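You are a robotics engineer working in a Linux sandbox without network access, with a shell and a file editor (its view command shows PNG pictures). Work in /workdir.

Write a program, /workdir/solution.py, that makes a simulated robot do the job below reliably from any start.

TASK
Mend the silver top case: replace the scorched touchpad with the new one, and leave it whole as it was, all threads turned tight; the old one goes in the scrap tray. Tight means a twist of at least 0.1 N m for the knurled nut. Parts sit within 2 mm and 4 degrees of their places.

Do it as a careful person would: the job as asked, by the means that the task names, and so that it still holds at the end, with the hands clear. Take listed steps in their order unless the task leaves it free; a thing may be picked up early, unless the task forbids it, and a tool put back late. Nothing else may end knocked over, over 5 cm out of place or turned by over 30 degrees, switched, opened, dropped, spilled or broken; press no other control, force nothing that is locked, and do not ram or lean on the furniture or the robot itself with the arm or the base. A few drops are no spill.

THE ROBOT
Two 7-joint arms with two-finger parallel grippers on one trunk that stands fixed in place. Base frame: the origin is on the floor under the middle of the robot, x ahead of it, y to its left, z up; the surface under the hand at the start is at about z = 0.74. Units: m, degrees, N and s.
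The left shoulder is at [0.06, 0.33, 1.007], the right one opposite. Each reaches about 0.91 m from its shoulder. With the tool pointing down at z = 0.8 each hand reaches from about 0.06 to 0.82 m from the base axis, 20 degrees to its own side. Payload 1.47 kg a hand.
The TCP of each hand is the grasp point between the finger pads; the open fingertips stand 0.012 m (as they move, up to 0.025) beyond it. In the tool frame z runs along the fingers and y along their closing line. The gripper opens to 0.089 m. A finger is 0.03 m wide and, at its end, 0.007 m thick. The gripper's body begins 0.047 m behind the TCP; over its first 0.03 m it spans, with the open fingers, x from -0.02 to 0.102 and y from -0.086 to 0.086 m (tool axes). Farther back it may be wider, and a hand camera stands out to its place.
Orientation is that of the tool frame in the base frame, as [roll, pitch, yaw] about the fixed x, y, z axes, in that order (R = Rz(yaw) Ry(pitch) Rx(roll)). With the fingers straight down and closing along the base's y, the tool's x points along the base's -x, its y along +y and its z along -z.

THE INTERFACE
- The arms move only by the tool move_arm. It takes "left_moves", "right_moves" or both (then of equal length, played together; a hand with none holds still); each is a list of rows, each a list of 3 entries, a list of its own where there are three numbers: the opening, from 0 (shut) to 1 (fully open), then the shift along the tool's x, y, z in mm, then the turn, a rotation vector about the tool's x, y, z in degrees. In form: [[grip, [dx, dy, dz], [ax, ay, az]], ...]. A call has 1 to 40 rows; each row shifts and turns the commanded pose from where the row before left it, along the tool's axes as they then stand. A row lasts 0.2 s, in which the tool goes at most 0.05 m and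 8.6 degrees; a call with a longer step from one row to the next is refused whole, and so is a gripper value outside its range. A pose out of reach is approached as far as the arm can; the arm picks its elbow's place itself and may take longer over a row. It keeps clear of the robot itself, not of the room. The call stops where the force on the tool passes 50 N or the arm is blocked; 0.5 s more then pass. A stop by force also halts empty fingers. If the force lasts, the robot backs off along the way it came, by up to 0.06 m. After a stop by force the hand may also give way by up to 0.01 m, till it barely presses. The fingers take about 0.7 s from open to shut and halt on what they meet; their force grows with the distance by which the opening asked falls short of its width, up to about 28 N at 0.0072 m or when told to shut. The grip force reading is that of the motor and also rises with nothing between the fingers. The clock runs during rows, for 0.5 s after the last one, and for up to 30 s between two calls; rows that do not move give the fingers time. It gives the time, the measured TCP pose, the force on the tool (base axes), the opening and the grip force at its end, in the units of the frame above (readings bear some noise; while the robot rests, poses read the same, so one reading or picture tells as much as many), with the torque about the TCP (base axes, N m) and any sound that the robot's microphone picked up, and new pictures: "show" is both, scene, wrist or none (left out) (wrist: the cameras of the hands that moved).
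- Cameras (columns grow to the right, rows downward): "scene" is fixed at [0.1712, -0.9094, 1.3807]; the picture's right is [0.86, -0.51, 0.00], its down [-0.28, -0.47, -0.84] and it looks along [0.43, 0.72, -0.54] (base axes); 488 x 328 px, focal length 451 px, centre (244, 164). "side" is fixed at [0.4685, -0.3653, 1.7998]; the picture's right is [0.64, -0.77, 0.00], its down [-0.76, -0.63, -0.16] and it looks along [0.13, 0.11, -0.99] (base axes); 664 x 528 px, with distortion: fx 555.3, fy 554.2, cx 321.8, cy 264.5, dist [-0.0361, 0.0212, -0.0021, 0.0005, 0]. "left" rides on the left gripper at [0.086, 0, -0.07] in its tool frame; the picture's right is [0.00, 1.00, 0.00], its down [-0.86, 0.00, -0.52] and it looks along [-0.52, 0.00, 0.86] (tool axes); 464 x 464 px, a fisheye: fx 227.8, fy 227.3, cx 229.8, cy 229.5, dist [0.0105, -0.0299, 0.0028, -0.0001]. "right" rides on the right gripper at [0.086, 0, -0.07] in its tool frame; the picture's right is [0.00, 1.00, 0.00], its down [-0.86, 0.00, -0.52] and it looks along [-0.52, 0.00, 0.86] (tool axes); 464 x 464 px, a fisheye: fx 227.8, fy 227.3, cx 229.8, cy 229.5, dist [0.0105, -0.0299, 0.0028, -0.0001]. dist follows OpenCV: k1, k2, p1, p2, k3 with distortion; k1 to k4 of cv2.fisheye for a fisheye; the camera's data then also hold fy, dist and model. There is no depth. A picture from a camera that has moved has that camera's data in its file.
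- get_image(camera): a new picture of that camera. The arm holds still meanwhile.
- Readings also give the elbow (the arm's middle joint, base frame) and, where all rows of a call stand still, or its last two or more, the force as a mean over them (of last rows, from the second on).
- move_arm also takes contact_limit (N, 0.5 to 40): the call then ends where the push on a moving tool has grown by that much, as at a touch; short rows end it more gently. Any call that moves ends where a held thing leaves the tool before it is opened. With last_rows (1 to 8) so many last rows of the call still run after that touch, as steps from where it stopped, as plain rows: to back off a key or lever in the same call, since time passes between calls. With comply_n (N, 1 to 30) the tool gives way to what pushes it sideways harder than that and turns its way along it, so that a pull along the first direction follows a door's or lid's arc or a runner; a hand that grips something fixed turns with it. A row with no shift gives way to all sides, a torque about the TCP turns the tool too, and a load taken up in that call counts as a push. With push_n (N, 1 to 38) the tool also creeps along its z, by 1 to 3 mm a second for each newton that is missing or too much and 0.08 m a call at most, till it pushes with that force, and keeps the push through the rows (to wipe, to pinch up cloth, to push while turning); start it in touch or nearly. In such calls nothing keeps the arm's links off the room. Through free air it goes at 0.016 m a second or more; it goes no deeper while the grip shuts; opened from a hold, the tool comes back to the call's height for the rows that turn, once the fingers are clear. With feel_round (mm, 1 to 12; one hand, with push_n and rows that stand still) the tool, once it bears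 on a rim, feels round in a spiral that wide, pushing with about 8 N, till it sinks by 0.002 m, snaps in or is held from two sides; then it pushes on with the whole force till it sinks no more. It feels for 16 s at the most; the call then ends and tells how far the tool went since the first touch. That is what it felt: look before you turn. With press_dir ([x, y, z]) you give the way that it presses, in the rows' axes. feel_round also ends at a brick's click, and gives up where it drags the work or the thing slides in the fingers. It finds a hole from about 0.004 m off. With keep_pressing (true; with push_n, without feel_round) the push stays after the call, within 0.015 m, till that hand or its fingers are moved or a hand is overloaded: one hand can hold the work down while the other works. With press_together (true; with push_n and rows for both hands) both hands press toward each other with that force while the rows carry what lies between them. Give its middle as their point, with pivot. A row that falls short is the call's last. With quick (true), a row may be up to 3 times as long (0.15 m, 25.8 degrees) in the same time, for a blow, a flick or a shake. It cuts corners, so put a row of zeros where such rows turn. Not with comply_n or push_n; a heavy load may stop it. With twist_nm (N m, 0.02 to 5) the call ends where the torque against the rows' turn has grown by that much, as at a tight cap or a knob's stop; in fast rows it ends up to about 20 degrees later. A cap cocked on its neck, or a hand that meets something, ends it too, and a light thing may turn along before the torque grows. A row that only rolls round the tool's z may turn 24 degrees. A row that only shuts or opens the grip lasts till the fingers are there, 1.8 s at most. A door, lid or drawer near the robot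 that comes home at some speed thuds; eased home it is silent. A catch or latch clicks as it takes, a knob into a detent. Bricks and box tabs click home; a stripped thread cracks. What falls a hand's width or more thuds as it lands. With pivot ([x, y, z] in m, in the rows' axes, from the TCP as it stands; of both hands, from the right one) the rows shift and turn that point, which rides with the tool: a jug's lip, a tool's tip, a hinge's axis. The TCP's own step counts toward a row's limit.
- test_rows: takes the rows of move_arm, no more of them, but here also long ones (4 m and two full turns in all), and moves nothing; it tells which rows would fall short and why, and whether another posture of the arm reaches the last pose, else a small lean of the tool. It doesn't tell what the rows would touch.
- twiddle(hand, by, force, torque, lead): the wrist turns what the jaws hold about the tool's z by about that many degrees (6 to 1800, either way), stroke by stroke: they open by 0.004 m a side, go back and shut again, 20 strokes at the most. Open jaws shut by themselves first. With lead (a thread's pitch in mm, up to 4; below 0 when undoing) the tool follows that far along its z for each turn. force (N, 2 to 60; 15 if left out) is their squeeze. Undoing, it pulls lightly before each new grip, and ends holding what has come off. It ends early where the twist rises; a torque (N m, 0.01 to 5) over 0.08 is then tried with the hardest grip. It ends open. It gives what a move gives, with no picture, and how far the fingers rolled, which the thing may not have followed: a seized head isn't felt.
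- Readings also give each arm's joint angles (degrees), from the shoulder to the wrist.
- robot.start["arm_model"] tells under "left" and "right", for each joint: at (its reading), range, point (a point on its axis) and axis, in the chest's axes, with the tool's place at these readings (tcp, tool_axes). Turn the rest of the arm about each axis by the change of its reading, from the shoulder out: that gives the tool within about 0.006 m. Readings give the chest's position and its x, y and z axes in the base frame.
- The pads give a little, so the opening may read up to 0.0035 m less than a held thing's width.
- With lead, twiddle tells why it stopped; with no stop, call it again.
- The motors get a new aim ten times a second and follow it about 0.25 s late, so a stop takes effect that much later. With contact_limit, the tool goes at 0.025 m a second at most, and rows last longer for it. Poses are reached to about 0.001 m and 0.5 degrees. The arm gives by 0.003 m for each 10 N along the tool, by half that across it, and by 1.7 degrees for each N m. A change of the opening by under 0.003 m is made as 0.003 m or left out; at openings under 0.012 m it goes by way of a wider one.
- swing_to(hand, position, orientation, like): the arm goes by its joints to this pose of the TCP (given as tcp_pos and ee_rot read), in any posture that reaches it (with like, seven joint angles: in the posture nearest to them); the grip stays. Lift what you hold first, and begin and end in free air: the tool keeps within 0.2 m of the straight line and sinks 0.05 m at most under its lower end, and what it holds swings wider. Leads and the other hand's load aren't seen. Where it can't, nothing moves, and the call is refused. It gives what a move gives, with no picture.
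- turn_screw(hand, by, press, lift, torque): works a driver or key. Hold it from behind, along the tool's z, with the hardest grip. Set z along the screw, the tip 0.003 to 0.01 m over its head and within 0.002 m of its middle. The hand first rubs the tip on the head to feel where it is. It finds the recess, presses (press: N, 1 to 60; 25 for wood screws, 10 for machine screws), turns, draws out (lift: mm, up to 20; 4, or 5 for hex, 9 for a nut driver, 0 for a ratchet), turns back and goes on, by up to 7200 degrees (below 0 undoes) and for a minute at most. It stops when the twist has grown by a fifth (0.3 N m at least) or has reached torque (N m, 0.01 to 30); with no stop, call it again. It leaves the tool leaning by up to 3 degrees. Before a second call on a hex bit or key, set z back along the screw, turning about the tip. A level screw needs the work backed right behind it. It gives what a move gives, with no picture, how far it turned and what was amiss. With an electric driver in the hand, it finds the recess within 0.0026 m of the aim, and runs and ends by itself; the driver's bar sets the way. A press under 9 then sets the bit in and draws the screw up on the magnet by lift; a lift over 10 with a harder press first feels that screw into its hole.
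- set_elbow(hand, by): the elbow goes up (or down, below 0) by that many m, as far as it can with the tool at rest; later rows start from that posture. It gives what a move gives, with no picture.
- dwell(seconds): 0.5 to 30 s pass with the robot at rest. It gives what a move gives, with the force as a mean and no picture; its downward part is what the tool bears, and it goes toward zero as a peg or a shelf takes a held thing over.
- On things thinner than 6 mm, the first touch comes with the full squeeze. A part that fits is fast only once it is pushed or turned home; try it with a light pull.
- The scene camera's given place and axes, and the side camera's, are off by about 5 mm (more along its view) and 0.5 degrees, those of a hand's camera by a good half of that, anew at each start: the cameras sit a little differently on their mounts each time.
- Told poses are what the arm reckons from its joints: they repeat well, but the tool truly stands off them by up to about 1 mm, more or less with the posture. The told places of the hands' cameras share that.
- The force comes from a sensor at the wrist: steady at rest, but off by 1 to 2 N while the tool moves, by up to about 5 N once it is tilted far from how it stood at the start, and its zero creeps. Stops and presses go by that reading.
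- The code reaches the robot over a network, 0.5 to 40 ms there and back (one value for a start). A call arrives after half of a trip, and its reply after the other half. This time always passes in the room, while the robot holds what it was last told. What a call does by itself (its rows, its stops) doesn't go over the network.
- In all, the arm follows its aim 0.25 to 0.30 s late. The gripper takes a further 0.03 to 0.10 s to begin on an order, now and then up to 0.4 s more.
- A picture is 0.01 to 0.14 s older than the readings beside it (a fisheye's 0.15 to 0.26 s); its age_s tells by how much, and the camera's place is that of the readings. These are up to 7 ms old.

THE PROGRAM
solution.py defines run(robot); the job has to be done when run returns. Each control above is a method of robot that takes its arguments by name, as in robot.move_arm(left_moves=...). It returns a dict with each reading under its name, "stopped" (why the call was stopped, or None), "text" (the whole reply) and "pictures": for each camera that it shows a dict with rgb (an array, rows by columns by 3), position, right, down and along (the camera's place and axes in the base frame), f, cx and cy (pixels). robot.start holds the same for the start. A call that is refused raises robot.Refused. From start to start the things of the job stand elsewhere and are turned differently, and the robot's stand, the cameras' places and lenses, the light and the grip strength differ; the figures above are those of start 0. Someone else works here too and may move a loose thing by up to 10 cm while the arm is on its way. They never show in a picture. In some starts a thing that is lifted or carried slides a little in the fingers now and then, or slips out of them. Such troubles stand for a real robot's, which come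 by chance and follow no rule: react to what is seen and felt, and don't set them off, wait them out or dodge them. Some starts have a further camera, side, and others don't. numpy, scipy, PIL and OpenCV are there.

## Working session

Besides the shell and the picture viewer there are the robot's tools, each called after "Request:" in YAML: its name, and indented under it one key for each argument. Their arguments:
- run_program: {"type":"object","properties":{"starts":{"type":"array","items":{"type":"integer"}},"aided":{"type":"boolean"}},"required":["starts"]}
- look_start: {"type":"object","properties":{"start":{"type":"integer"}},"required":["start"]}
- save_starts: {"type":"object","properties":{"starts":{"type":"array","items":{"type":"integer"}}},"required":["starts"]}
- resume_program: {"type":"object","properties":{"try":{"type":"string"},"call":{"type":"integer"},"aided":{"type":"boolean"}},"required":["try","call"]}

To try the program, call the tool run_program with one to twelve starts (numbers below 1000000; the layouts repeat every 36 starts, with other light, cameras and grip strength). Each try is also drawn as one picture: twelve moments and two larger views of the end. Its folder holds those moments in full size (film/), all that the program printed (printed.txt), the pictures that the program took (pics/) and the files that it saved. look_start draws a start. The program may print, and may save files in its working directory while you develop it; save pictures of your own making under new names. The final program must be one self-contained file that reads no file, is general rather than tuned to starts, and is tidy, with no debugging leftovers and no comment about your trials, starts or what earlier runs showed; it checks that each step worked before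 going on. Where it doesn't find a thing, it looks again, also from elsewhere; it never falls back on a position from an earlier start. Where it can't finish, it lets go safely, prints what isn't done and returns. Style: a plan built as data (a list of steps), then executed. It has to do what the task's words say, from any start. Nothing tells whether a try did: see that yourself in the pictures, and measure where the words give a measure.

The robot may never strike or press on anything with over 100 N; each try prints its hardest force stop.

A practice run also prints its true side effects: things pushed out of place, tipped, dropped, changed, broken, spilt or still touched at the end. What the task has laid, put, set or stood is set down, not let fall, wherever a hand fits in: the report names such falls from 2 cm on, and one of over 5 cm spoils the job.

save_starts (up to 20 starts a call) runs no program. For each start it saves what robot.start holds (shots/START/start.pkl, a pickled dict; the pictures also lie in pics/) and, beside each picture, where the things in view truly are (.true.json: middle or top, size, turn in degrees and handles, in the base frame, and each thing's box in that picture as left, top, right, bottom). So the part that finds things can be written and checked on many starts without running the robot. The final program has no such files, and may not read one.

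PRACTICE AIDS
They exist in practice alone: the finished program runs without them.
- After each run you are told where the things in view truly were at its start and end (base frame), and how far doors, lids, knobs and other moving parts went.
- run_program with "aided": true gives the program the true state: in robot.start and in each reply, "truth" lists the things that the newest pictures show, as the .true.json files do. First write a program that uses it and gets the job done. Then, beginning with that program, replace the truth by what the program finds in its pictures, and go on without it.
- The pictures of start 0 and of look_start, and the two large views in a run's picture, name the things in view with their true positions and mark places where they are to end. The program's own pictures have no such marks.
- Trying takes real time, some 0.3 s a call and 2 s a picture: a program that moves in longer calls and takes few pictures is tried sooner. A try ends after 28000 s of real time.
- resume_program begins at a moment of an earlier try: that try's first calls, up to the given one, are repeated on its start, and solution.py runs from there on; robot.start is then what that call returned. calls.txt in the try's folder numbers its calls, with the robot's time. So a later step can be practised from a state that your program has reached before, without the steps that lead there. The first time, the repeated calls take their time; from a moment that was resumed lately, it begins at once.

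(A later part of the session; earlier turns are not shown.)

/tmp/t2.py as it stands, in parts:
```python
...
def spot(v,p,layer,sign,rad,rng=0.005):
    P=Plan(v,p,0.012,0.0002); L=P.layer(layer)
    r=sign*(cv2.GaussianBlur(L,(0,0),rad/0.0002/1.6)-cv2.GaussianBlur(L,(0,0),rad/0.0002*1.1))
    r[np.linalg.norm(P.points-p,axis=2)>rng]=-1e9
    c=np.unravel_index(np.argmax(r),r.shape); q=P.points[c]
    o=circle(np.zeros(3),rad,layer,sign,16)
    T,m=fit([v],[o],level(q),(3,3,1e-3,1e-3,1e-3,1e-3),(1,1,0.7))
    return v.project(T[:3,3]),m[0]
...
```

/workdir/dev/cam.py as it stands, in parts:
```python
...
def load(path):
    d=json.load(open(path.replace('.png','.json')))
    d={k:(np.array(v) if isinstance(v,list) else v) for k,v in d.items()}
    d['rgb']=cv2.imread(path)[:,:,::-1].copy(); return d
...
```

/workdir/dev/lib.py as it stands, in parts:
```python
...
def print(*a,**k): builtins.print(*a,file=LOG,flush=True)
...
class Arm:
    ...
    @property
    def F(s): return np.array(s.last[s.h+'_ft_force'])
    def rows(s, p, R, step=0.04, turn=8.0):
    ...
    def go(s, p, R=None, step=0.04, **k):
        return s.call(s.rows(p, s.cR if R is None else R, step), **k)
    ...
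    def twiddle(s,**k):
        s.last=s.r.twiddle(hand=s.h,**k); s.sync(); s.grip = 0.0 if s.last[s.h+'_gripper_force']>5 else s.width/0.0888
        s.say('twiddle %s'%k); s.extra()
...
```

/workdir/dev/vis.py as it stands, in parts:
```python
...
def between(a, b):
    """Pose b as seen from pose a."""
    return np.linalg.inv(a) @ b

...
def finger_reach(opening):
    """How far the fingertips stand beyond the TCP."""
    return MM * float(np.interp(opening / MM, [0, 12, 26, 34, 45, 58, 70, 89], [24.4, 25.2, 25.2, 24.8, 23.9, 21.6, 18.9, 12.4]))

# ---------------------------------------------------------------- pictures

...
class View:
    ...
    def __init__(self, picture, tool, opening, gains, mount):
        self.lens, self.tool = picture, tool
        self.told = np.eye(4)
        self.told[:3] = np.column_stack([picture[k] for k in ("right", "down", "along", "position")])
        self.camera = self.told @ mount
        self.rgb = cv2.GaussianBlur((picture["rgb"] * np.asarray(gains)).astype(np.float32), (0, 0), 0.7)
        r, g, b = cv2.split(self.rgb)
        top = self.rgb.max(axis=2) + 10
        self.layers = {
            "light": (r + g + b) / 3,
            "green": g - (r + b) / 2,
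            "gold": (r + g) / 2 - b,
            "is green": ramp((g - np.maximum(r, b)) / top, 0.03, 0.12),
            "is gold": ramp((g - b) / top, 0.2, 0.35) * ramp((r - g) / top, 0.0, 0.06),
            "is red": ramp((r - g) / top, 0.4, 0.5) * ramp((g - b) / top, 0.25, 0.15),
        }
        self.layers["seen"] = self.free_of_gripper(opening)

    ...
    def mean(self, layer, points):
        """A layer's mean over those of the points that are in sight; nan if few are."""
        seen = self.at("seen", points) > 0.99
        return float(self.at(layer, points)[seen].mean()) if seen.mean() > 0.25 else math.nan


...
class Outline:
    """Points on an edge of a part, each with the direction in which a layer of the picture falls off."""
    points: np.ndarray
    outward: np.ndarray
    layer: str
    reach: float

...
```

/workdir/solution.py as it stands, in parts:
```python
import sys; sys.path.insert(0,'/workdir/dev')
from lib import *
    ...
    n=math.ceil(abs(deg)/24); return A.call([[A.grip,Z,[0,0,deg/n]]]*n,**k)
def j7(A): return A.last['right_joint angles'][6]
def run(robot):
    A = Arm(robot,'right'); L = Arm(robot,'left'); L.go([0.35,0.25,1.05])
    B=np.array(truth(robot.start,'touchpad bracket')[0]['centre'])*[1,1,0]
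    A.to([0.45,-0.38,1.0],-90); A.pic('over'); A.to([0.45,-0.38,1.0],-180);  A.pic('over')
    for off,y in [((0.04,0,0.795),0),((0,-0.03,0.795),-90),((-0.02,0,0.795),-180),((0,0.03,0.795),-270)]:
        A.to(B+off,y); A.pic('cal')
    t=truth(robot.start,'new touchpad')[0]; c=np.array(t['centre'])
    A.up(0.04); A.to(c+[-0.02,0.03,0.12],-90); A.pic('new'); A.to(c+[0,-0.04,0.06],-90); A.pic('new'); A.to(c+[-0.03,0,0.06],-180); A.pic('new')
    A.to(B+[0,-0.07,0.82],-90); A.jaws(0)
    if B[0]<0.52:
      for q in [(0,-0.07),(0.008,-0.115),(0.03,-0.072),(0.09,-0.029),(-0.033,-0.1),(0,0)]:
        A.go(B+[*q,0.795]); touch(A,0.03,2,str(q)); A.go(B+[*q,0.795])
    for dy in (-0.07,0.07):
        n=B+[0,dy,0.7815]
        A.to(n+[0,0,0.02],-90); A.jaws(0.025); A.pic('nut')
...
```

View /tmp/v/a.png

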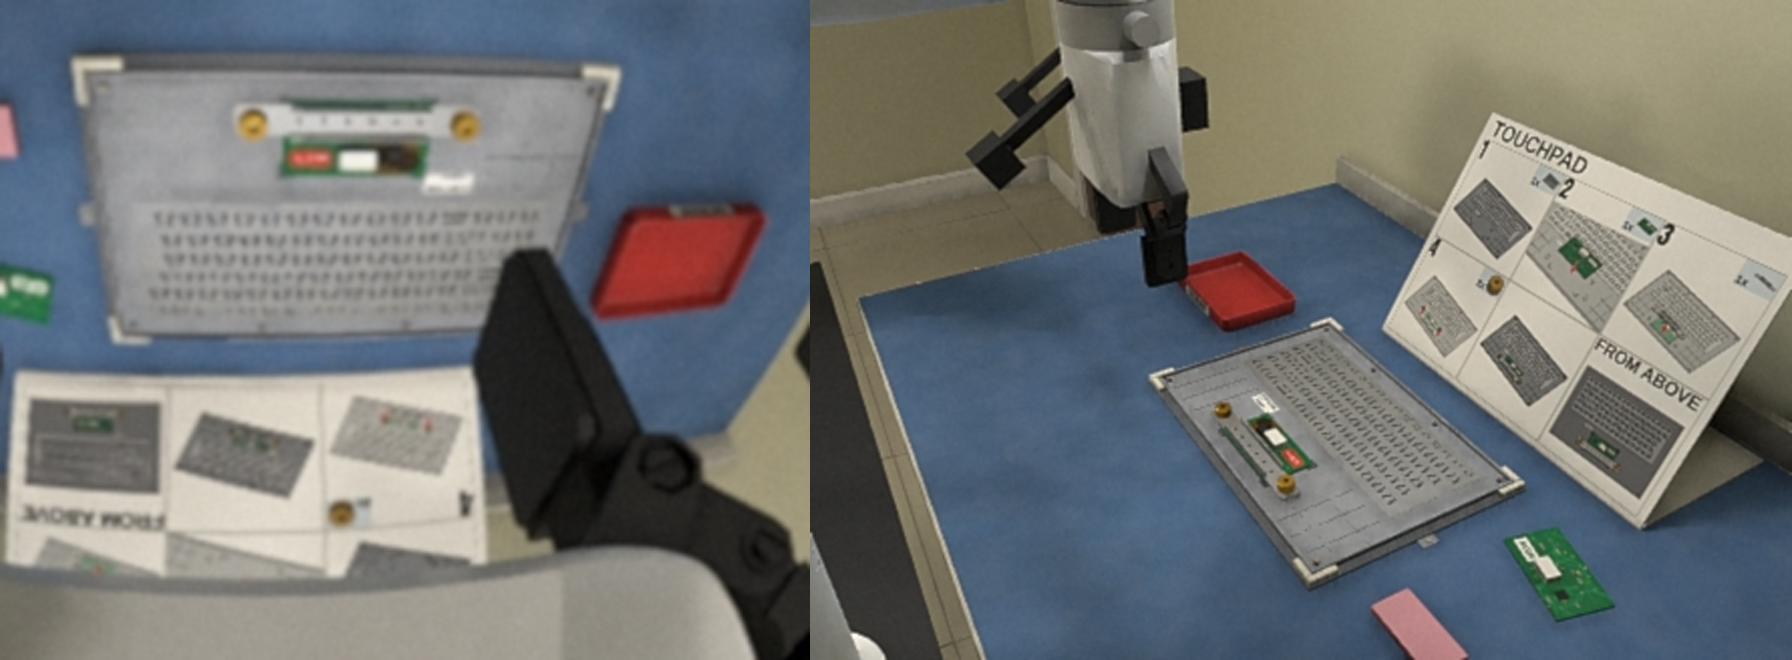

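```bash
mkdir -p /workdir/src; cd /workdir; cat > src/main.py <<'E'
"""Replaces the scorched touchpad of the silver top case with the new one.

The right hand does the work and sees with its own camera. Parts are found by their colours and then
measured by fitting their outlines to the picture. Every step begins by looking, so a step that goes
wrong is simply done again from whatever state it left behind.
"""
import math
from dataclasses import dataclass
from typing import Callable

import cv2
import numpy as np
from scipy.spatial.transform import Rotation
import sys; sys.path.insert(0, '/workdir/dev'); import hooks as D  #DEV

MM = 0.001


class Trouble(Exception):
    """Something went wrong that another attempt may mend."""


# ------------------------------------------------------------------ poses (4 x 4; m and degrees)

def mm(*values):
    return np.array(values, float) * MM


def pose(xyz=(0, 0, 0), turn=(0, 0, 0)):
    """A pose from a shift and a rotation vector."""
    out = np.eye(4)
    out[:3, :3] = Rotation.from_rotvec(np.array(turn, float), degrees=True).as_matrix()
    out[:3, 3] = xyz
    return out


def level(xyz=(0, 0, 0), heading=0.0):
    return pose(xyz, (0, 0, heading))


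def downward(xyz=(0, 0, 0), heading=0.0):
    """The tool pointing down. At heading 0 it closes along y and has its camera toward -x."""
    return level(xyz, heading) @ np.diag([-1.0, 1.0, -1.0, 1.0])


def raised(frame, height):
    return pose((0, 0, height)) @ frame


def apply(frame, points):
    return np.asarray(points, float) @ frame[:3, :3].T + frame[:3, 3]


def between(a, b):
    """Pose b as seen from pose a."""
    return np.linalg.inv(a) @ b


def place_of(frame):
    return frame[:3, 3]


def turn_of(frame):
    return Rotation.from_matrix(frame[:3, :3]).as_rotvec(degrees=True)


def heading_of(frame):
    return math.degrees(math.atan2(-frame[0, 1], frame[1, 1]))


def tilt_of(frame):
    return math.degrees(math.acos(min(abs(frame[2, 2]), 1.0)))


def apart(a, b):
    """The level distance between two poses."""
    return float(np.linalg.norm((place_of(a) - place_of(b))[:2]))


def wrap(angle, period=360.0):
    return (angle + period / 2) % period - period / 2


# ------------------------------------------------------------------ the hand

FULL_OPENING = 0.0888
SHOULDER = np.array([0.06, -0.33, 1.007])
WRIST_LIMIT = 155.0


def finger_reach(opening):
    """How far the fingertips stand beyond the TCP."""
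    return MM * float(np.interp(opening / MM, [0, 12, 26, 34, 45, 58, 70, 89],
                                [24.4, 25.2, 25.2, 24.8, 23.9, 21.6, 18.9, 12.4]))


def in_reach(tool):
    shoulder = apply(np.linalg.inv(tool), SHOULDER)
    return math.hypot(math.hypot(*shoulder[:2]) - 0.076, shoulder[2] + 0.247) < 0.636


def leaned_into_reach(tool):
    """The tool pose, leaned outward about the fingertips no more than the arm needs to get there and above."""
    tips = pose(apply(tool, (0, 0, finger_reach(0))))
    axis = np.cross(place_of(tool) - SHOULDER, (0, 0, 1))
    for lean in range(31):
        leaned = tips @ pose(turn=lean * axis / np.linalg.norm(axis)) @ between(tips, tool)
        if in_reach(leaned) and in_reach(raised(leaned, 0.035)):
            return leaned
    raise Trouble("the place is out of reach")


class Hand:
    """One arm and its gripper. Keeps track of the commanded pose, from which the robot's rows count."""

    def __init__(self, robot, side):
        self.robot, self.side, self.reply = robot, side, robot.start
        self.aim = self.pose
        self.opening = self.width
        self.held_width = 0.0

    def read(self, name):
        return self.reply[f"{self.side}_{name}"]

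    @property
    def pose(self):
        out = pose(self.read("tcp_pos"))
        out[:3, :3] = Rotation.from_euler("xyz", self.read("ee_rot"), degrees=True).as_matrix()
        return out

    @property
    def width(self):
        return self.read("width")

    @property
    def wrist(self):
        return self.read("joint angles")[6]

    def wrist_at(self, target):
        """About where the last joint will stand at the target."""
        bearings = [math.degrees(math.atan2(*(place_of(p) - SHOULDER)[1::-1])) for p in (self.aim, target)]
        return wrap(self.wrist + 1.2 * (bearings[1] - bearings[0]) - heading_of(target) + heading_of(self.aim))

    def play(self, steps, **guards):
        """Runs steps, each a pose relative to the one before. Tells whether a guard ended them."""
        grip = min(self.opening / FULL_OPENING, 1.0)
        for first in range(0, len(steps), 40):
            batch = steps[first:first + 40]
            rows = [[grip, (place_of(step) / MM).tolist(), turn_of(step).tolist()] for step in batch]
            self.reply = self.robot.move_arm(**{f"{self.side}_moves": rows}, **guards)
            for step in batch:
                self.aim = self.aim @ step
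            miss = between(self.aim, self.pose)
            D.moved(self, rows, guards, miss)  #DEV
            short = np.linalg.norm(place_of(miss)) > 5 * MM or np.linalg.norm(turn_of(miss)) > 3
            stopped = self.reply["stopped"]
            if stopped or short:
                self.aim = self.pose
            if self.width < self.held_width - 4 * MM:
                self.held_width = 0.0
                raise Trouble("the part slipped out of the fingers")
            if stopped and guards:
                return True
            if stopped or short:
                raise Trouble(stopped or "the arm fell short of its aim")
        return False

    def move(self, target, stride=0.04, spin=None, **guards):
        """Goes straight to the target; spin is the turn about the vertical that it makes on the way."""
        start = self.aim
        spin = wrap(heading_of(target) - heading_of(start)) if spin is None else spin
        shift = place_of(target) - place_of(start)
        lean = turn_of(target @ np.linalg.inv(level(heading=spin) @ start))
        count = math.ceil(max(np.linalg.norm(shift) / stride, (abs(spin) + np.linalg.norm(lean)) / 8.4, 1))
        path = [pose(place_of(start) + t * shift, t * lean) @ level(heading=t * spin) @ pose(turn=turn_of(start))
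                for t in np.linspace(0, 1, count + 1)]
        return self.play([between(a, b) for a, b in zip(path, path[1:])], **guards)

    def travel(self, target, **guards):
        """Moves, turning that way round which keeps the last joint within its range."""
        unturned = pose(place_of(target), turn_of(self.aim))
        drift = wrap(self.wrist_at(unturned) - self.wrist)
        return self.move(target, spin=self.wrist + drift - self.wrist_at(target), **guards)

    def lift(self, height, **options):
        return self.move(raised(self.aim, height), **options)

    def feel_down(self, depth, force=2.0):
        """Sinks slowly; tells whether it touched."""
        return self.lift(-depth, stride=MM, contact_limit=force)

    def roll(self, angle, **guards):
        """Turns about the tool's axis; a positive angle tightens a nut."""
        count = max(math.ceil(abs(angle) / 23.9), 1)
        return self.play([level(heading=angle / count)] * count, **guards)

    def jaws(self, opening):
        self.opening, self.held_width = opening, 0.0
        self.play([np.eye(4)])

    def grasp(self, width):
        """Shuts the fingers on something of that width."""
        self.jaws(0.0)
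        if abs(self.width - width) > 2.5 * MM:
            raise Trouble(f"the fingers shut to {self.width / MM:.1f} mm, not {width / MM:.0f} mm")
        self.held_width = width

    def twist_tight(self, pitch, torque):
        """Tightens a nut by the robot's own strokes; tells whether the torque was reached."""
        self.held_width = 0.0
        self.reply = self.robot.twiddle(hand=self.side, by=720, lead=pitch / MM, force=20, torque=torque)
        self.aim, self.opening = self.pose, self.width
        D.log('twiddle', self.reply['stopped'], D.extra(self.reply), D.six(self.pose))  #DEV
        return "torque asked for" in (self.reply["stopped"] or "")

    def picture(self):
        self.reply = self.robot.dwell(seconds=0.5)
        D.shot = self.robot.get_image(camera=self.side); return D.shot["pictures"][self.side]  #DEV
        return self.robot.get_image(camera=self.side)["pictures"][self.side]


# ------------------------------------------------------------------ pictures

def ramp(value, low, high):
    return np.clip((value - low) / (high - low), 0, 1)


def told_camera(picture):
    out = np.eye(4)
    out[:3] = np.column_stack([picture[key] for key in ("right", "down", "along", "position")])
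    return out


class View:
    """A fisheye picture of the hand's camera, split into layers, with the poses of the camera and the tool."""

    def __init__(self, picture, camera, tool, opening, gains):
        self.lens, self.camera, self.tool = picture, camera, tool
        rgb = cv2.GaussianBlur((picture["rgb"] * gains).astype(np.float32), (0, 0), 0.7)
        r, g, b = cv2.split(rgb)
        top = rgb.max(axis=2) + 10
        self.layers = {
            "r": r, "g": g, "b": b,
            "light": (r + g + b) / 3,
            "green": g - (r + b) / 2,
            "gold": (r + g) / 2 - b,
            "is green": ramp((g - np.maximum(r, b)) / top, 0.03, 0.12),
            "is gold": ramp((g - b) / top, 0.2, 0.35) * ramp((r - g) / top, 0.0, 0.06),
            "is red": ramp((r - g) / top, 0.4, 0.5) * ramp((g - b) / top, 0.25, 0.15),
            "seen": self.clear_of_gripper(r.shape, opening),
        }

    def clear_of_gripper(self, shape, opening):
        down, right = (np.indices(shape) - np.reshape([self.lens["cy"], self.lens["cx"]], (2, 1, 1))) / self.lens["f"]
        clear = ((np.hypot(right, down) < 1) & (down < 0.35)).astype(np.float32)
        tip = finger_reach(opening) + 1.5 * MM
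        for side in (-1, 1):
            corners = [(x, side * (opening / 2 + y), z) for x in (-0.017, 0.017)
                       for z, thickness in ((tip, 0.009), (tip - 0.05, 0.016)) for y in (-1.5 * MM, thickness)]
            pixels = self.project(apply(self.tool, corners)).round().astype(np.int32)
            cv2.fillConvexPoly(clear, cv2.convexHull(pixels), 0)
        return clear

    def project(self, points, correction=np.eye(4)):
        local = apply(np.linalg.inv(self.camera @ correction), points)
        radius = np.hypot(local[..., 0], local[..., 1]) + 1e-12
        angle = np.minimum(np.arctan2(radius, local[..., 2]), 1.5)
        scale = angle * np.polyval([*self.lens["dist"][::-1], 1], angle ** 2) / radius
        return local[..., :2] * scale[..., None] * (self.lens["f"], self.lens["fy"]) + (self.lens["cx"], self.lens["cy"])

    def read(self, layer, pixels):
        columns, rows = (np.atleast_2d(pixels[..., axis]).astype(np.float32) for axis in (0, 1))
        return cv2.remap(self.layers[layer], columns, rows, cv2.INTER_LINEAR).reshape(pixels.shape[:-1])

    def mean(self, layer, points):
        """A layer's mean over those of the points that are in sight; nan if few are."""
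        pixels = self.project(points)
        seen = self.read("seen", pixels) > 0.99
        return float(self.read(layer, pixels)[seen].mean()) if seen.mean() > 0.25 else math.nan


class Overhead:
    """A view redrawn as seen from above, for a level square round a point."""

    def __init__(self, view, middle, half, step):
        self.view, self.step = view, step
        ticks = np.arange(-half, half, step)
        self.points = np.stack([*np.meshgrid(ticks, ticks), np.zeros((len(ticks),) * 2)], -1) + middle
        self.pixels = view.project(self.points)
        self.seen = self.layer("seen")

    def layer(self, name):
        return self.view.read(name, self.pixels)

    def peaks(self, response, least, spacing, count):
        size = 2 * round(spacing / self.step) + 1
        crests = (response >= cv2.dilate(response, np.ones((size, size), np.uint8))) & (response > least)
        return sorted(zip(*np.nonzero(crests)), key=lambda cell: -response[cell])[:count]

    def shapes(self, layer, half_x, half_y, least, rounded=False):
        """Level poses at which a box or a disc is filled with a colour that ends at its outline, the best first."""
        margin = 0.4 * half_x
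        cells = math.ceil((math.hypot(half_x, half_y) + margin) / self.step)
        x, y = np.meshgrid(*[np.arange(-cells, cells + 1) * self.step] * 2)
        colour = (self.layer(layer) - 0.2) * self.seen
        headings, responses = [0] if rounded else range(-90, 90, 5), []
        for angle in np.radians(headings):
            u, v = x * math.cos(angle) + y * math.sin(angle), y * math.cos(angle) - x * math.sin(angle)
            beyond = np.hypot(u, v) - half_x if rounded else np.maximum(np.abs(u) - half_x, np.abs(v) - half_y)
            inner, rim = beyond < 0, (beyond >= 0) & (beyond < margin)
            responses.append(cv2.filter2D(colour, -1, ((1.0 * inner - rim) / inner.sum()).astype(np.float32)))
        best, which = np.max(responses, 0), np.argmax(responses, 0)
        return [level(self.points[cell], headings[which[cell]]) for cell in self.peaks(best, least, half_x, 6)]


# ------------------------------------------------------------------ fitting outlines

# How far a fit may plausibly move a part: mm along its x, y, z and degrees about them.
FREE = (20, 20, 20, 15, 15, 15)
UNROLLED = (20, 20, 20, 15, 0, 15)
UPRIGHT = (20, 20, 20, 0, 0, 0)
SLIDING = (20, 20, 0, 0, 0, 0)
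FIXED = (0, 0, 0, 0, 0, 0)


@dataclass
class Outline:
    """Points on an edge of a part, each with the direction in which a layer of the picture falls off."""
    points: np.ndarray
    falling: np.ndarray
    layer: str
    reach: float


def circle(middle, radius, layer, count, hollow=False):
    angles = np.arange(count) * 2 * math.pi / count
    outward = np.column_stack([np.cos(angles), np.sin(angles), np.zeros(count)])
    return Outline(middle + radius * outward, -outward if hollow else outward, layer, 0.8 * radius)


def rectangle(middle, half_x, half_y, layer, spacing, hollow=False):
    def ticks(half):
        return np.linspace(spacing - half, half - spacing, round(2 * half / spacing) - 1)
    sides = [((sign * half_x, y, 0), (sign, 0, 0)) for sign in (-1, 1) for y in ticks(half_y)]
    ends = [((x, sign * half_y, 0), (0, sign, 0)) for sign in (-1, 1) for x in ticks(half_x)]
    points, outward = np.array(sides + ends, float).transpose(1, 0, 2)
    return Outline(middle + points, -outward if hollow else outward, layer, half_x / 2)


def patch(middle, half_x, half_y):
    return np.array([middle + (x * half_x, y * half_y, 0) for x in np.linspace(-1, 1, 5) for y in np.linspace(-1, 1, 5)])


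class Trace:
    """Where a picture shows the edges of a part's outlines, sought across each of their points."""

    def __init__(self, view, outlines, frame, reach):
        self.view = view
        columns = [self.seek(outline, frame, min(reach, outline.reach)) for outline in outlines]
        self.pixels, self.normals, self.found, self.in_sight = (np.concatenate(column) for column in zip(*columns))
        self.points = np.concatenate([outline.points for outline in outlines])
        self.owners = np.concatenate([[i] * len(outline.points) for i, outline in enumerate(outlines)])

    def seek(self, outline, frame, reach):
        view = self.view
        points, falling = apply(frame, outline.points), outline.falling @ frame[:3, :3].T
        pixels = view.project(points)
        along = view.project(points + MM * np.cross(frame[:3, 2], falling)) - pixels
        along /= np.linalg.norm(along, axis=1, keepdims=True) + 1e-9
        normals = view.project(points + MM * falling) - pixels
        normals -= along * (normals * along).sum(1, keepdims=True)
        pixels_per_mm = np.linalg.norm(normals, axis=1, keepdims=True) + 1e-9
        normals /= pixels_per_mm
        span = np.clip(pixels_per_mm * reach / MM, 1.5, 30)
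        offsets = np.arange(-2 * math.ceil(span.max()) - 2, 2 * math.ceil(span.max()) + 3) / 2
        line = pixels[:, None] + offsets[:, None] * normals[:, None]
        profile = sum(view.read(outline.layer, line + shift * along[:, None]) for shift in (-0.7, 0, 0.7)) / 3
        fall = (profile[:, :-2] - profile[:, 2:]) / (view.read("light", line).mean(1, keepdims=True) + 20)
        offsets = offsets[1:-1]
        usable = (np.abs(offsets) <= span) & (view.read("seen", line[:, 1:-1]) > 0.99)
        best = np.argmax((fall * usable * (1 - 0.4 * np.abs(offsets) / span))[:, 1:-1], 1) + 1
        each = np.arange(len(best))
        before, peak, after = (fall[each, best + k] for k in (-1, 0, 1))
        shift = offsets[best] + 0.25 * np.clip((before - after) / np.minimum(before - 2 * peak + after, -1e-6), -2, 2)
        in_sight = view.read("seen", pixels) > 0.99
        return pixels + shift[:, None] * normals, normals, in_sight & usable[each, best] & (peak > 0.025), in_sight

    def errors(self, frame, correction=np.eye(4)):
        """The distances, in pixels, of the edges found from the outlines of a part at that pose."""
        misses = self.view.project(apply(frame, self.points), correction) - self.pixels
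        return (misses * self.normals).sum(1)[self.found]


def nudge(values):
    return pose(values[:3] * MM, values[3:6])


def solve(errors_at, values, spread, tolerance):
    """Gauss-Newton steps that pay little heed to errors beyond the tolerance."""
    stiffness = (0.5 / (np.array(spread) + 1e-4)) ** 2
    for _ in range(5):
        errors = errors_at(values)
        slopes = np.column_stack([(errors_at(values + step) - errors) / 0.01 for step in 0.01 * np.eye(len(values))])
        weighted = slopes.T / (1 + (errors / tolerance) ** 2) ** 2
        values = values - np.linalg.solve(weighted @ slopes + np.diag(stiffness), weighted @ errors + stiffness * values)
    return values


def fit(views, outlines, guess, spread, reach):
    """Moves a part from the guess till its outlines lie on the pictures' edges, seeking them within the reach."""
    values = np.zeros(6)
    for width in np.geomspace(reach, MM, 4):
        traces = [Trace(view, outlines, guess @ nudge(values), width) for view in views]
        values = solve(lambda v: np.concatenate([trace.errors(guess @ nudge(v)) for trace in traces]),
                       values, spread, 1.2 * width / MM)
    return guess @ nudge(values)


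def agreement(view, outlines, frame):
    """For each outline, the share of its points in sight that lie on an edge of the picture."""
    trace = Trace(view, outlines, frame, MM)
    hits, in_sight, total = (np.bincount(owners, minlength=len(outlines)) for owners in (
        trace.owners[trace.found][np.abs(trace.errors(frame)) < 1], trace.owners[trace.in_sight], trace.owners))
    return hits / np.maximum(in_sight, total / 3)


# ------------------------------------------------------------------ the things
# A part's frame is at the middle of its underside, with y along its length. The case's frame is on its
# floor midway between the studs, with x toward the keyboard. Seated parts are turned as the case is.

TABLE_HEIGHT = 0.74
FLOOR_ABOVE_TABLE = 7 * MM
STUD_Y, STUD_TOP = 70 * MM, 12 * MM
GUIDE_TOP = 3 * MM
TRAY_HALF, TRAY_FLOOR, TRAY_RIM = mm(55, 80), 4 * MM, 24 * MM
THREAD_PITCH = 0.8 * MM
TIGHT_TORQUE = 0.17

COLLAR = [circle(mm(0, 0, 4), 4.75 * MM, "gold", 32)]
NUT = [circle(mm(0, 0, 11), 8.7 * MM, "gold", 24), circle(mm(0, 0, 11), 2.1 * MM, "gold", 12, hollow=True)]
BRACKET = [circle(mm(0, y, 2.1), 1.5 * MM, "light", 8, hollow=True) for y in range(-40, 41, 16)]
BOARD = rectangle(mm(0, 0, 4), 29 * MM, 50 * MM, "green", 3 * MM)
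CONNECTOR = rectangle(mm(11, 0, 12), 7 * MM, 12 * MM, "light", 2 * MM)
LABEL = patch(mm(14, -31, 4), 4 * MM, 11 * MM)


def spot_nuts(view, middle, half):
    discs = Overhead(view, middle + mm(0, 0, 5.5), half, MM).shapes("is gold", 9.5 * MM, 9.5 * MM, 0.45, rounded=True)
    return [fit([view], NUT, raised(disc, -5.5 * MM), (20, 20, 0.3, 0, 0, 0), 3 * MM) for disc in discs]


def spot_brackets(view, middle, half):
    """Finds rows of six evenly spaced dark dots."""
    overhead = Overhead(view, middle, half, 0.6 * MM)
    light = np.log(cv2.GaussianBlur(overhead.layer("light"), (0, 0), 1) + 10)
    ring = cv2.circle(np.zeros((15, 15), np.uint8), (7, 7), 6, 1)
    contrast = (cv2.erode(light, ring) - light) * overhead.seen
    cells = overhead.peaks(contrast, 0.12, 3 * MM, 80)
    dots, strengths = np.array([overhead.points[cell] for cell in cells]), np.array([contrast[cell] for cell in cells])
    eye, rows = place_of(view.camera), []
    for index, first in enumerate(dots):
        for last in dots[:index]:
            length = np.linalg.norm(last - first)
            gaps = np.linalg.norm(np.linspace(first, last, 6)[:, None] - dots, axis=2)
            if 0.065 < length < 0.1 and gaps.min(1).max() < 2 * MM:
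                centre = eye + ((first + last) / 2 - eye) * 0.08 / length - mm(0, 0, 2.1)
                heading = math.degrees(math.atan2(first[0] - last[0], last[1] - first[1]))
                rows.append((strengths[gaps.argmin(1)].min(), level(centre, wrap(heading, 180))))
    rows.sort(key=lambda row: -row[0])
    return [fit([view], BRACKET, frame, UNROLLED, 1.5 * MM) for _, frame in rows[:3]]


def spot_pads(view, middle, half, faulty):
    """Finds touchpads that do, or do not, bear the red label."""
    found = []
    for board in Overhead(view, middle + mm(0, 0, 4), half, 2 * MM).shapes("is green", 29 * MM, 50 * MM, 0.2):
        board = fit([view], [BOARD], raised(board, -4 * MM), FREE, 8 * MM)
        for flip in (0, 180):
            frame = fit([view], [BOARD, CONNECTOR], board @ level(heading=flip), FREE, 2.5 * MM)
            red = view.mean("is red", apply(frame, LABEL))
            if red > 0.2 if faulty else red < 0.1:
                found.append(frame)
    return found


def spot_trays(view, middle, half):
    rim = Overhead(view, middle + (0, 0, 0.7 * TRAY_RIM), half, 3 * MM).shapes("is red", *TRAY_HALF, 0.25)
    return [raised(frame, -0.7 * TRAY_RIM) for frame in rim]


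def spot_case(view, middle, half):
    """The case's frame, roughly, from two nuts with the green board beside them."""
    nuts = spot_nuts(view, middle + mm(0, 0, 6), half)
    for right in nuts:
        for left in nuts:
            if abs(apart(left, right) - 2 * STUD_Y) < 10 * MM:
                case = frame_of_studs(place_of(right), place_of(left), middle[2])
                if view.mean("is green", apply(case, patch(mm(30, -5, 4), 12 * MM, 42 * MM))) > 0.2:
                    return case
    return None


def frame_of_studs(right, left, height):
    return level((*(right + left)[:2] / 2, height), math.degrees(math.atan2(right[0] - left[0], left[1] - right[1])))


@dataclass
class Part:
    """A loose part: how it is seen, held and placed, and where it was seen last."""
    name: str
    spot: Callable          # (view, middle, half) -> poses where it may be
    outlines: list
    spread: tuple
    width: float            # between the fingers
    grips: list             # poses of the fingertips in the part's frame, the better first
    depth: float            # how far the fingertips reach below the top of what they hold
    corners: np.ndarray     # of its underside
    seat: np.ndarray        # its place in the case
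    rest: np.ndarray        # where on the case it can wait
    stand_off: float        # how far ahead of the fingers it is best seen
    frame: np.ndarray = None
    misses: int = 0

    def shows_in(self, view, frame):
        shares = agreement(view, self.outlines, frame)
        D.log('      shows', self.name, D.six(frame), shares.round(2))  #DEV
        return shares.min() > 0.5 and shares.mean() > 0.7


def underside(half_x, half_y):
    return np.array([mm(x, y, 0) for x in (-half_x, half_x) for y in (-half_y, half_y)])


def make_nut(name, side):
    grips = [downward(mm(0, 0, 3.3), heading) for heading in (-90, 90, 180, 0, -135, 135)]
    return Part(name, spot_nuts, NUT, UPRIGHT, 18 * MM, grips, 7.7 * MM, underside(6, 6),
                level((0, side * STUD_Y, 6 * MM)), level(mm(0, side * 115, 0)), 0.065)


def make_bracket():
    grips = [downward(mm(0, -29, 3.2), -90), downward(mm(0, 29, 3.2), 90)]
    return Part("bracket", spot_brackets, BRACKET, UNROLLED, 22 * MM, grips, 6.8 * MM, underside(0, 70),
                level(mm(0, 0, 4)), level(mm(88, 0, 3)), 0.02)


def make_pad(name, faulty):
    grips = [downward(mm(11, 0, 5.5), heading) for heading in (-90, 90)]
    return Part(name, lambda *where: spot_pads(*where, faulty), [BOARD, CONNECTOR], FREE, 14 * MM, grips, 6.5 * MM,
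                underside(29, 50), level(mm(16, 0, 0)), level(mm(41, 0, 3)), 0.035)


# ------------------------------------------------------------------ the work

class Job:
    def __init__(self, robot):
        self.robot, self.hand = robot, Hand(robot, "right")
        self.nuts = {"right": make_nut("right nut", -1), "left": make_nut("left nut", 1)}
        self.bracket = make_bracket()
        self.old_pad, self.new_pad = make_pad("scorched touchpad", True), make_pad("new touchpad", False)
        self.case = self.tray = None
        self.table = TABLE_HEIGHT
        self.held = self.in_hand = None
        self.gains, self.correction, self.mounts = np.ones(3), np.eye(4), []

    # ---- looking

    def look(self):
        """A picture from where the hand is. The camera's told pose is steadier than the tool's, so both come from it."""
        picture = self.hand.picture()
        camera = told_camera(picture)
        self.mounts.append(between(self.hand.pose, camera))
        tool = camera @ np.linalg.inv(np.mean(self.mounts, axis=0))
        D.saw(self, picture, camera, tool)  #DEV
        return View(picture, camera @ self.correction, tool, self.hand.width, self.gains)

    def fly(self, target):
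        """Takes the empty hand to the target, above everything on the table."""
        clear = self.table + 0.062
        if self.hand.aim[2, 3] < clear - MM:
            self.hand.lift(clear - self.hand.aim[2, 3])
        self.hand.travel(target)

    def look_from(self, tool):
        self.fly(leaned_into_reach(tool))
        return self.look()

    def sweep(self, near, heights):
        """Views of the table from each height, those closest to a pose first; with the square that each covers."""
        for height in heights:
            spacing = 1.3 * height
            places = [level((x, y, self.table)) for x in np.arange(0.3 + spacing / 2, 0.85, spacing)
                      for y in np.arange(-0.75 + spacing / 2, 0.2, spacing)]
            for place in [near] + sorted(places, key=lambda place: apart(place, near)):
                middle = np.array([*place_of(place)[:2], self.table + FLOOR_ABOVE_TABLE])
                for heading in (-90, 180) if place is near else (180,):
                    tool = downward(middle + (0, 0, height), heading) @ pose((-0.04, 0, 0))
                    if in_reach(tool) and abs(self.hand.wrist_at(tool)) < WRIST_LIMIT:
                        yield self.look_from(tool), middle, height + 0.08

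    def recognise(self, part, view, middle, half):
        """Seeks the part in a view; if it is there, notes its pose."""
        others = [nut.frame for nut in self.nuts.values() if nut is not part and part.outlines is NUT]
        found = [frame for frame in part.spot(view, middle, half)
                 if -0.012 < frame[2, 3] - self.table < 0.04 and tilt_of(frame) < 50
                 and all(apart(frame, other) > 10 * MM for other in others) and part.shows_in(view, frame)]
        if found and part.outlines is NUT:
            found.sort(key=lambda frame: apart(frame, part.frame))
        if found:
            part.frame = found[0]
            if part.outlines is not BRACKET and part.outlines is not NUT:
                return True
            part.frame = part.frame @ level(heading=self.squared(part))
        return bool(found)

    def squared(self, part):
        """The turn that brings a symmetric part's frame closest to the case's."""
        off = heading_of(self.case) - heading_of(part.frame)
        return off if part.outlines is NUT else off - wrap(off, 180)

    def look_closely(self, part, grip):
        """A view of the place where the part was last; None if it isn't about there."""
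        expected = part.frame
        over = downward(apply(expected, place_of(grip)), heading_of(expected @ grip))
        view = self.look_from(over @ pose((-part.stand_off, 0, -0.075)))
        return view if self.recognise(part, view, place_of(expected), 0.12) else None

    def find(self, part):
        """Finds the part, first where it was last, then all over the table. Gives a close view of it."""
        if part.frame is not None:
            for grip in self.grips_for(part)[:2]:
                view = self.look_closely(part, grip)
                if view:
                    return view
        near = self.case @ pose((0, -0.28, 0)) if part.frame is None else part.frame
        heights = (0.11,) if part.outlines in (NUT, BRACKET) else (0.2, 0.11)
        for view, middle, half in self.sweep(near, heights):
            if self.recognise(part, view, middle, half):
                view = self.look_closely(part, self.grips_for(part)[0])
                if view:
                    return view
        raise Trouble(f"the {part.name} is nowhere to be seen")

    def find_tray(self):
        near = self.case @ pose((0.1, 0.25, 0)) if self.tray is None else self.tray
        for view, middle, half in self.sweep(near, (0.2,)):
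            for self.tray in spot_trays(view, np.array([*middle[:2], self.table]), half)[:1]:
                return
        raise Trouble("the scrap tray is nowhere to be seen")

    def measure_case(self):
        """Measures the case anew by the collars of the bare studs, each seen from straight above."""
        studs = []
        for nut in self.nuts.values():
            collar = self.case @ pose((*place_of(nut.seat)[:2], 0))
            view = self.look_from(collar @ downward((0, 0, 0.056), -90) @ pose((-0.086, 0, 0)))
            collar = fit([view], COLLAR, collar, SLIDING, 3 * MM)
            D.log('   collar', D.six(collar), agreement(view, COLLAR, collar))  #DEV
            if agreement(view, COLLAR, collar)[0] < 0.5:
                raise Trouble("a stud isn't in sight")
            studs.append(place_of(collar))
        if abs(np.linalg.norm(studs[1] - studs[0]) - 2 * STUD_Y) > 1.5 * MM:
            raise Trouble("the studs weren't measured right")
        self.case = frame_of_studs(*studs, self.case[2, 3])
        D.log('   case', D.six(self.case), np.linalg.norm(studs[1] - studs[0]))  #DEV

    # ---- handling

    def tool_for(self, part, grip):
        return leaned_into_reach(part.frame @ grip @ pose((0, 0, -finger_reach(part.width))))

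    def grips_for(self, part):
        """The grips that the wrist can take, with those that came to nothing put last."""
        grips = [grip for grip in part.grips if abs(self.hand.wrist_at(part.frame @ grip)) < WRIST_LIMIT]
        first = part.misses // 2 % len(grips)
        return grips[first:] + grips[:first]

    def hover_over(self, part):
        """Finds the part, puts the open fingers over it and measures it from there. Gives the grip to take."""
        first = self.find(part)
        grip = self.grips_for(part)[0]
        self.fly(raised(self.tool_for(part, grip), 0.03))
        self.hand.jaws(part.width + 8 * MM)
        second = self.look()
        frame = fit([first, second], part.outlines, part.frame, part.spread, 3 * MM)
        if not part.shows_in(second, frame):
            frame = fit([second], part.outlines, part.frame, part.spread, 3 * MM)
            if not part.shows_in(second, frame):
                raise Trouble(f"the {part.name} isn't where it just was")
        part.frame = frame
        D.found(self, part)  #DEV
        return grip

    def take(self, part, grip):
        """Lowers the hovering fingers round the part and shuts them."""
        part.misses += 1
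        tool = self.tool_for(part, grip)
        self.hand.move(tool @ pose((0, 0, -part.depth - 5 * MM)))
        if self.hand.move(tool, stride=2 * MM, contact_limit=3):
            if np.linalg.norm(place_of(between(tool, self.hand.aim))) > part.depth - 3 * MM:
                raise Trouble(f"the fingers don't get down beside the {part.name}")
            self.hand.lift(0.5 * MM)
        self.hand.grasp(part.width)
        self.held, self.in_hand = part, between(tool @ grip_slack(tool, self.hand.aim), part.frame)
        part.misses = 0

    def held_frame(self):
        return self.hand.aim @ self.in_hand

    def tool_holding_at(self, frame):
        return frame @ np.linalg.inv(self.in_hand)

    def lift_to(self, height):
        """Lifts the held part straight up till all of it is that far above the case's floor."""
        rise = self.case[2, 3] + height - apply(self.held_frame(), self.held.corners)[:, 2].min()
        if rise > 0 and self.hand.lift(rise, stride=3 * MM, contact_limit=8):
            raise Trouble(f"the {self.held.name} doesn't come free")

    def carry(self, *frames):
        for frame in frames:
            self.hand.travel(leaned_into_reach(self.tool_holding_at(frame)))

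    def over_case(self, xyz):
        return self.case @ pose(xyz)

    def measure_held(self):
        """Measures the held part in the fingers; gives its pose and that of the tool."""
        part, view = self.held, self.look()
        outlines = part.outlines if part.outlines in (NUT, BRACKET) else [BOARD]
        spread = SLIDING if outlines is NUT else UNROLLED
        guesses = [view.tool @ self.in_hand]
        if outlines is BRACKET:
            guesses += [frame @ level(heading=180 * round(wrap(heading_of(guesses[0]) - heading_of(frame)) / 180))
                        for frame in spot_brackets(view, place_of(guesses[0]), 0.07)]
        for guess in guesses:
            frame = fit([view], outlines, guess, spread, 6 * MM)
            shares = agreement(view, outlines, frame)
            D.log('   held', part.name, 'in case', D.six(between(self.case, frame)), 'slid', D.six(between(view.tool @ self.in_hand, frame)), shares.round(2))  #DEV
            if shares.min() > 0.5:
                self.in_hand = between(view.tool, frame)
                return frame, view.tool
        raise Trouble(f"the {part.name} doesn't sit right in the fingers")

    def line_up(self, target):
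        """Brings the held part to the target, by what the camera sees of it."""
        self.hand.travel(self.tool_holding_at(target))
        for _ in range(4):
            frame, _ = self.measure_held()
            if np.abs(apply(between(target, frame), self.held.corners) - self.held.corners)[:, :2].max() < 0.25 * MM:
                return
            self.hand.move(target @ between(frame, self.hand.aim))

    def let_go(self):
        part = self.held
        part.frame = self.held_frame()
        self.held = None
        self.hand.jaws(part.width + 8 * MM)

    def set_down(self, frame):
        """Lowers the held part from above the pose till it touches, and lets go."""
        self.carry(raised(frame, 4 * MM))
        if not self.hand.feel_down(12 * MM):
            raise Trouble(f"nothing bears the {self.held.name}")
        self.let_go()

    def is_at(self, part, frame, sideways, height):
        off = apply(between(frame, part.frame), part.corners) - part.corners
        D.log('   is_at', part.name, (off[:, :2].__abs__().max() / MM).round(2), (off[:, 2] / MM).round(2))  #DEV
        return np.abs(off[:, :2]).max() < sideways and off[:, 2].max() < height

    def is_seated(self, part):
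        return self.is_at(part, self.case @ part.seat, 1.5 * MM, 1.7 * MM)

    def seat(self, part, lip):
        """Lowers the held part into its place, past a lip of that height, and lets go once it is home."""
        seat = self.case @ part.seat
        for x, y in [(0, 0), (0, 0), (0.4, 0), (-0.4, 0), (0, 0.5), (0, -0.5), (0.6, 0.6), (-0.6, -0.6), (0.6, -0.6), (-0.6, 0.6)]:
            self.line_up(seat @ pose((x * MM, y * MM, lip + 2.5 * MM)))
            self.hand.feel_down(lip + 5 * MM)
            part.frame, _ = self.measure_held()
            if self.is_seated(part):
                return self.let_go()
            self.lift_to(part.seat[2, 3] + lip + 2.5 * MM)
        raise Trouble(f"the {part.name} doesn't go home")

    def recover(self):
        """After trouble: sets down whatever is held, and raises the open hand."""
        part = self.held
        try:
            if part and self.hand.held_width:
                self.hand.feel_down(0.05)
        except Trouble:
            pass
        if part:
            self.let_go()
        elif self.hand.opening == 0:
            self.hand.jaws(self.hand.width + 8 * MM)
        self.hand.lift(0.03)

    # ---- the steps

    def clear_left_hand(self):
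        left = Hand(self.robot, "left")
        left.move(pose((0.35, 0.25, 1.05), turn_of(left.aim)))

    def locate_case(self):
        for view, middle, half in self.sweep(level((0.55, -0.33, self.table)), (0.2, 0.11)):
            self.case = spot_case(view, middle, half)
            if self.case is not None:
                D.log('   case', D.six(self.case))  #DEV
                return
        raise Trouble("the top case is nowhere to be seen")

    def calibrate(self):
        """Feels the height of the case's floor, and finds how the camera really sits from views of the bracket."""
        hand, views, frames = self.hand, [], []
        self.correction = np.eye(4)
        stations = [(-90, 0.03), (180, 0.03), (90, 0.03), (180, 0.075), (-90, 0.06)]
        for heading, back in stations:
            view = self.look_from(self.case @ downward((0, 0, 0.056), heading) @ pose((-back, 0, 0)))
            rows = [row for row in spot_brackets(view, apply(self.case, mm(0, 0, 6)), 0.07) if apart(row, self.case) < 0.02]
            if rows:
                views.append(view)
                frames.append(rows[0] @ level(heading=180 * round(wrap(heading_of(self.case) - heading_of(rows[0])) / 180)))
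        if len(views) < 4:
            self.locate_case()
            raise Trouble("the bracket isn't in sight")
        palm_rest = np.vstack([apply(self.case, patch(mm(0, y, 0), 0.02, 0.015)) for y in (-110, 110)])
        grey = np.nanmean([[view.mean(layer, palm_rest) for layer in "rgb"] for view in views], axis=0)
        self.gains = self.gains * grey.mean() / grey

        hand.jaws(0.0)
        self.fly(self.case @ self.nuts["right"].rest @ downward((0, 0, 0.04), -90))
        if not hand.feel_down(0.03):
            raise Trouble("the case's floor wasn't felt")
        floor = self.look().tool[2, 3] - finger_reach(0.0)
        hand.lift(0.03)
        hand.jaws(0.026)

        outlines = BRACKET + [circle(apply(nut.seat, mm(0, 0, 11 - 4)), 2.1 * MM, "gold", 12, hollow=True) for nut in self.nuts.values()]
        guess = level((*np.mean([place_of(frame)[:2] for frame in frames], axis=0), floor + 4 * MM), heading_of(frames[0]))
        traces, values = [Trace(view, BRACKET, frame, MM) for view, frame in zip(views, frames)], np.zeros(12)
        told = [view.camera for view in views]
        for tolerance in (20, 2, 1, 0.7):
            for view, camera in zip(views, told):
                view.camera = camera
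            values = solve(lambda v: np.concatenate([trace.errors(guess @ nudge(v[6:]), nudge(v[:6])) for trace in traces]),
                           values, (3, 3, 3, 0.3, 0.3, 0.3, 20, 20, 0, 0, 0, 15), tolerance)
            for view, camera in zip(views, told):
                view.camera = camera @ nudge(values[:6])
            traces = [Trace(view, outlines, guess @ nudge(values[6:]), MM) for view in views]
        bracket = guess @ nudge(values[6:])
        D.log('   calib', values.round(2), D.six(bracket), floor, self.gains, [np.sqrt(np.mean(t.errors(bracket) ** 2)).round(2) for t in traces])  #DEV
        if not all(self.bracket.shows_in(view, bracket) for view in views):
            raise Trouble("the views of the bracket don't agree")
        self.correction = nudge(values[:6])
        self.case, self.table = raised(bracket, -4 * MM), floor - FLOOR_ABOVE_TABLE
        for part in (*self.nuts.values(), self.bracket, self.old_pad):
            part.frame = self.case @ part.seat

    def on_stud(self, nut):
        return self.is_at(nut, self.case @ nut.seat, 2 * MM, 6.5 * MM)

    def strokes(self, nut, count, direction):
        """Turns the nut between the fingers by long strokes of the wrist, following its thread. Ends holding it."""
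        hand = self.hand
        for _ in range(count):
            hand.jaws(nut.width + 7 * MM)
            hand.roll(-direction * WRIST_LIMIT - hand.wrist)
            hand.grasp(nut.width)
            if hand.roll(direction * 2 * WRIST_LIMIT, **({"twist_nm": 0.05} if direction > 0 else {})):
                return
            hand.lift(-direction * THREAD_PITCH * 2 * WRIST_LIMIT / 360)

    def remove_nut(self, side):
        nut, hand = self.nuts[side], self.hand
        grip = self.hover_over(nut)
        if self.on_stud(nut):
            turns = (STUD_TOP - between(self.case, nut.frame)[2, 3] - 0.7 * MM) / THREAD_PITCH
            self.take(nut, grip)
            self.strokes(nut, int(np.clip(math.ceil(turns * 180 / WRIST_LIMIT), 1, 8)), -1)
            while hand.lift(3 * MM, stride=MM, contact_limit=4):
                self.strokes(nut, 1, -1)
            self.lift_to(STUD_TOP + 2 * MM)
            hand.roll(wrap(heading_of(hand.aim) - heading_of(self.case) + 90 + hand.wrist) - hand.wrist)
            self.in_hand = self.in_hand @ level(heading=heading_of(self.case) - heading_of(self.held_frame()))
        elif self.is_at(nut, self.case @ nut.rest, 15 * MM, 2 * MM):
            return True
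        else:
            self.take(nut, grip)
            self.lift_to(STUD_TOP + 3 * MM)
        self.carry(self.case @ raised(nut.rest, 10 * MM))
        self.set_down(self.case @ nut.rest)
        return False

    def remove_bracket(self):
        bracket = self.bracket
        grip = self.hover_over(bracket)
        if self.is_at(bracket, self.case @ bracket.rest, 12 * MM, 3 * MM):
            return True
        self.take(bracket, grip)
        self.lift_to(STUD_TOP + 3 * MM)
        self.carry(self.case @ pose((0.06, 0, STUD_TOP + 3 * MM)))
        self.set_down(self.case @ bracket.rest)
        return False

    def in_tray(self, pad):
        corners = apply(between(self.tray, pad.frame), pad.corners)
        D.log('   in tray', (corners / MM).round(0).tolist())  #DEV
        return (np.abs(corners[:, :2]) < TRAY_HALF).all() and corners[:, 2].max() < TRAY_FLOOR + 6 * MM

    def scrap_old_pad(self):
        pad = self.old_pad
        self.find_tray()
        grip = self.hover_over(pad)
        if self.in_tray(pad):
            return True
        self.take(pad, grip)
        if between(self.case, pad.frame)[1, 3] < 0.1:
            self.lift_to(STUD_TOP + 3 * MM)
            self.carry(self.over_case((0.041, 0.01, STUD_TOP + 3 * MM)), self.over_case((0.041, 0.11, STUD_TOP + 6 * MM)))
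        self.lift_to(TRAY_RIM - FLOOR_ABOVE_TABLE + 6 * MM)
        inside = self.tray @ level((0, 0, TRAY_FLOOR), 180 * round(wrap(heading_of(self.case) - heading_of(self.tray)) / 180))
        above = raised(inside, TRAY_RIM + 3 * MM)
        if apart(above, self.held_frame()) > 0.15:
            self.carry(above @ pose((0, -0.13, 0)))
        self.carry(above)
        self.set_down(inside)
        return False

    def fit_new_pad(self):
        pad = self.new_pad
        if pad.frame is None:
            self.measure_case()
        grip = self.hover_over(pad)
        if self.is_seated(pad):
            return True
        self.take(pad, grip)
        self.lift_to(STUD_TOP + 4 * MM)
        if between(self.case, pad.frame)[1, 3] < -0.15:
            self.carry(self.over_case((0.041, -0.17, STUD_TOP + 4 * MM)))
        self.carry(self.over_case((0.041, -0.01, STUD_TOP + 3 * MM)), self.case @ raised(pad.seat, 10 * MM))
        self.seat(pad, GUIDE_TOP)
        return False

    def fit_bracket(self):
        bracket = self.bracket
        if apart(bracket.frame, self.case) > 0.02:
            self.measure_case()
        grip = self.hover_over(bracket)
        if self.is_seated(bracket):
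            return True
        self.take(bracket, grip)
        self.lift_to(STUD_TOP + 3 * MM)
        self.seat(bracket, STUD_TOP - bracket.seat[2, 3])
        return False

    def fit_nut(self, side):
        nut, hand = self.nuts[side], self.hand
        grip = self.hover_over(nut)
        if not self.on_stud(nut):
            self.take(nut, grip)
            self.lift_to(STUD_TOP + 2.5 * MM)
            self.line_up(self.case @ raised(nut.seat, STUD_TOP - nut.seat[2, 3] + 2.5 * MM))
            hand.feel_down(8 * MM)
            D.log('   nut touch', D.six(between(self.case, self.held_frame())))  #DEV
            hand.lift(-2 * MM, stride=MM)
            D.log('   nut press', D.six(between(self.case, hand.pose @ self.in_hand)), hand.read('ft_force'))  #DEV
            hand.roll(WRIST_LIMIT - hand.wrist)
            D.log('   nut roll', D.six(between(self.case, hand.pose @ self.in_hand)), hand.read('ft_force'))  #DEV
            self.let_go()
            nut.frame = nut.frame @ level(heading=self.squared(nut))
            return False
        turns = (between(self.case @ nut.seat, nut.frame)[2, 3] - 0.5 * MM) / THREAD_PITCH
        self.take(nut, grip)
        self.strokes(nut, int(turns * 180 / WRIST_LIMIT), 1)
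        self.held = None
        tight = hand.twist_tight(THREAD_PITCH, TIGHT_TORQUE) or hand.twist_tight(THREAD_PITCH, TIGHT_TORQUE)
        nut.frame = self.case @ nut.seat
        self.hover_over(nut)
        return tight and self.is_seated(nut)

    def withdraw(self):
        self.fly(raised(self.hand.aim, 0.15))


def grip_slack(tool, aim):
    return between(tool, aim)


PLAN = [
    ("move the left hand aside", Job.clear_left_hand),
    ("find the top case", Job.locate_case),
    ("calibrate the camera", Job.calibrate),
    ("take off the right nut", Job.remove_nut, "right"),
    ("take off the left nut", Job.remove_nut, "left"),
    ("take off the bracket", Job.remove_bracket),
    ("put the scorched touchpad in the scrap tray", Job.scrap_old_pad),
    ("fit the new touchpad", Job.fit_new_pad),
    ("fit the bracket", Job.fit_bracket),
    ("tighten the right nut", Job.fit_nut, "right"),
    ("tighten the left nut", Job.fit_nut, "left"),
    ("take the hand away", Job.withdraw),
]


def run(robot):
    job = Job(robot)
    if D.begin(globals(), job): return  #DEV
    for index, (name, action, *arguments) in enumerate(PLAN):
        for attempt in range(8):
            D.step(job, index, name, attempt)  #DEV
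            try:
                if action(job, *arguments) is not False:
                    break
            except (Trouble, robot.Refused) as trouble:
                print(f"{name}: {trouble}")
                D.log('TROUBLE', name, trouble)  #DEV
                job.recover()
        else:
            print("Not done:", "; ".join(step[0] for step in PLAN[index:]))
            return
    print("Done: the new touchpad is fitted, both nuts are tight and the old touchpad is in the scrap tray.")
E
cat > dev/hooks.py <<'E'
import numpy as np, pickle, os, sys
from scipy.spatial.transform import Rotation
np.set_printoptions(precision=3, suppress=True, linewidth=200)
LOG=None; JOB=None; N=0; shot=None; STEP=''
def log(*a):
    global LOG
    if LOG is None: LOG=open('log.txt','w')
    t=JOB.hand.reply['time'] if JOB else 0
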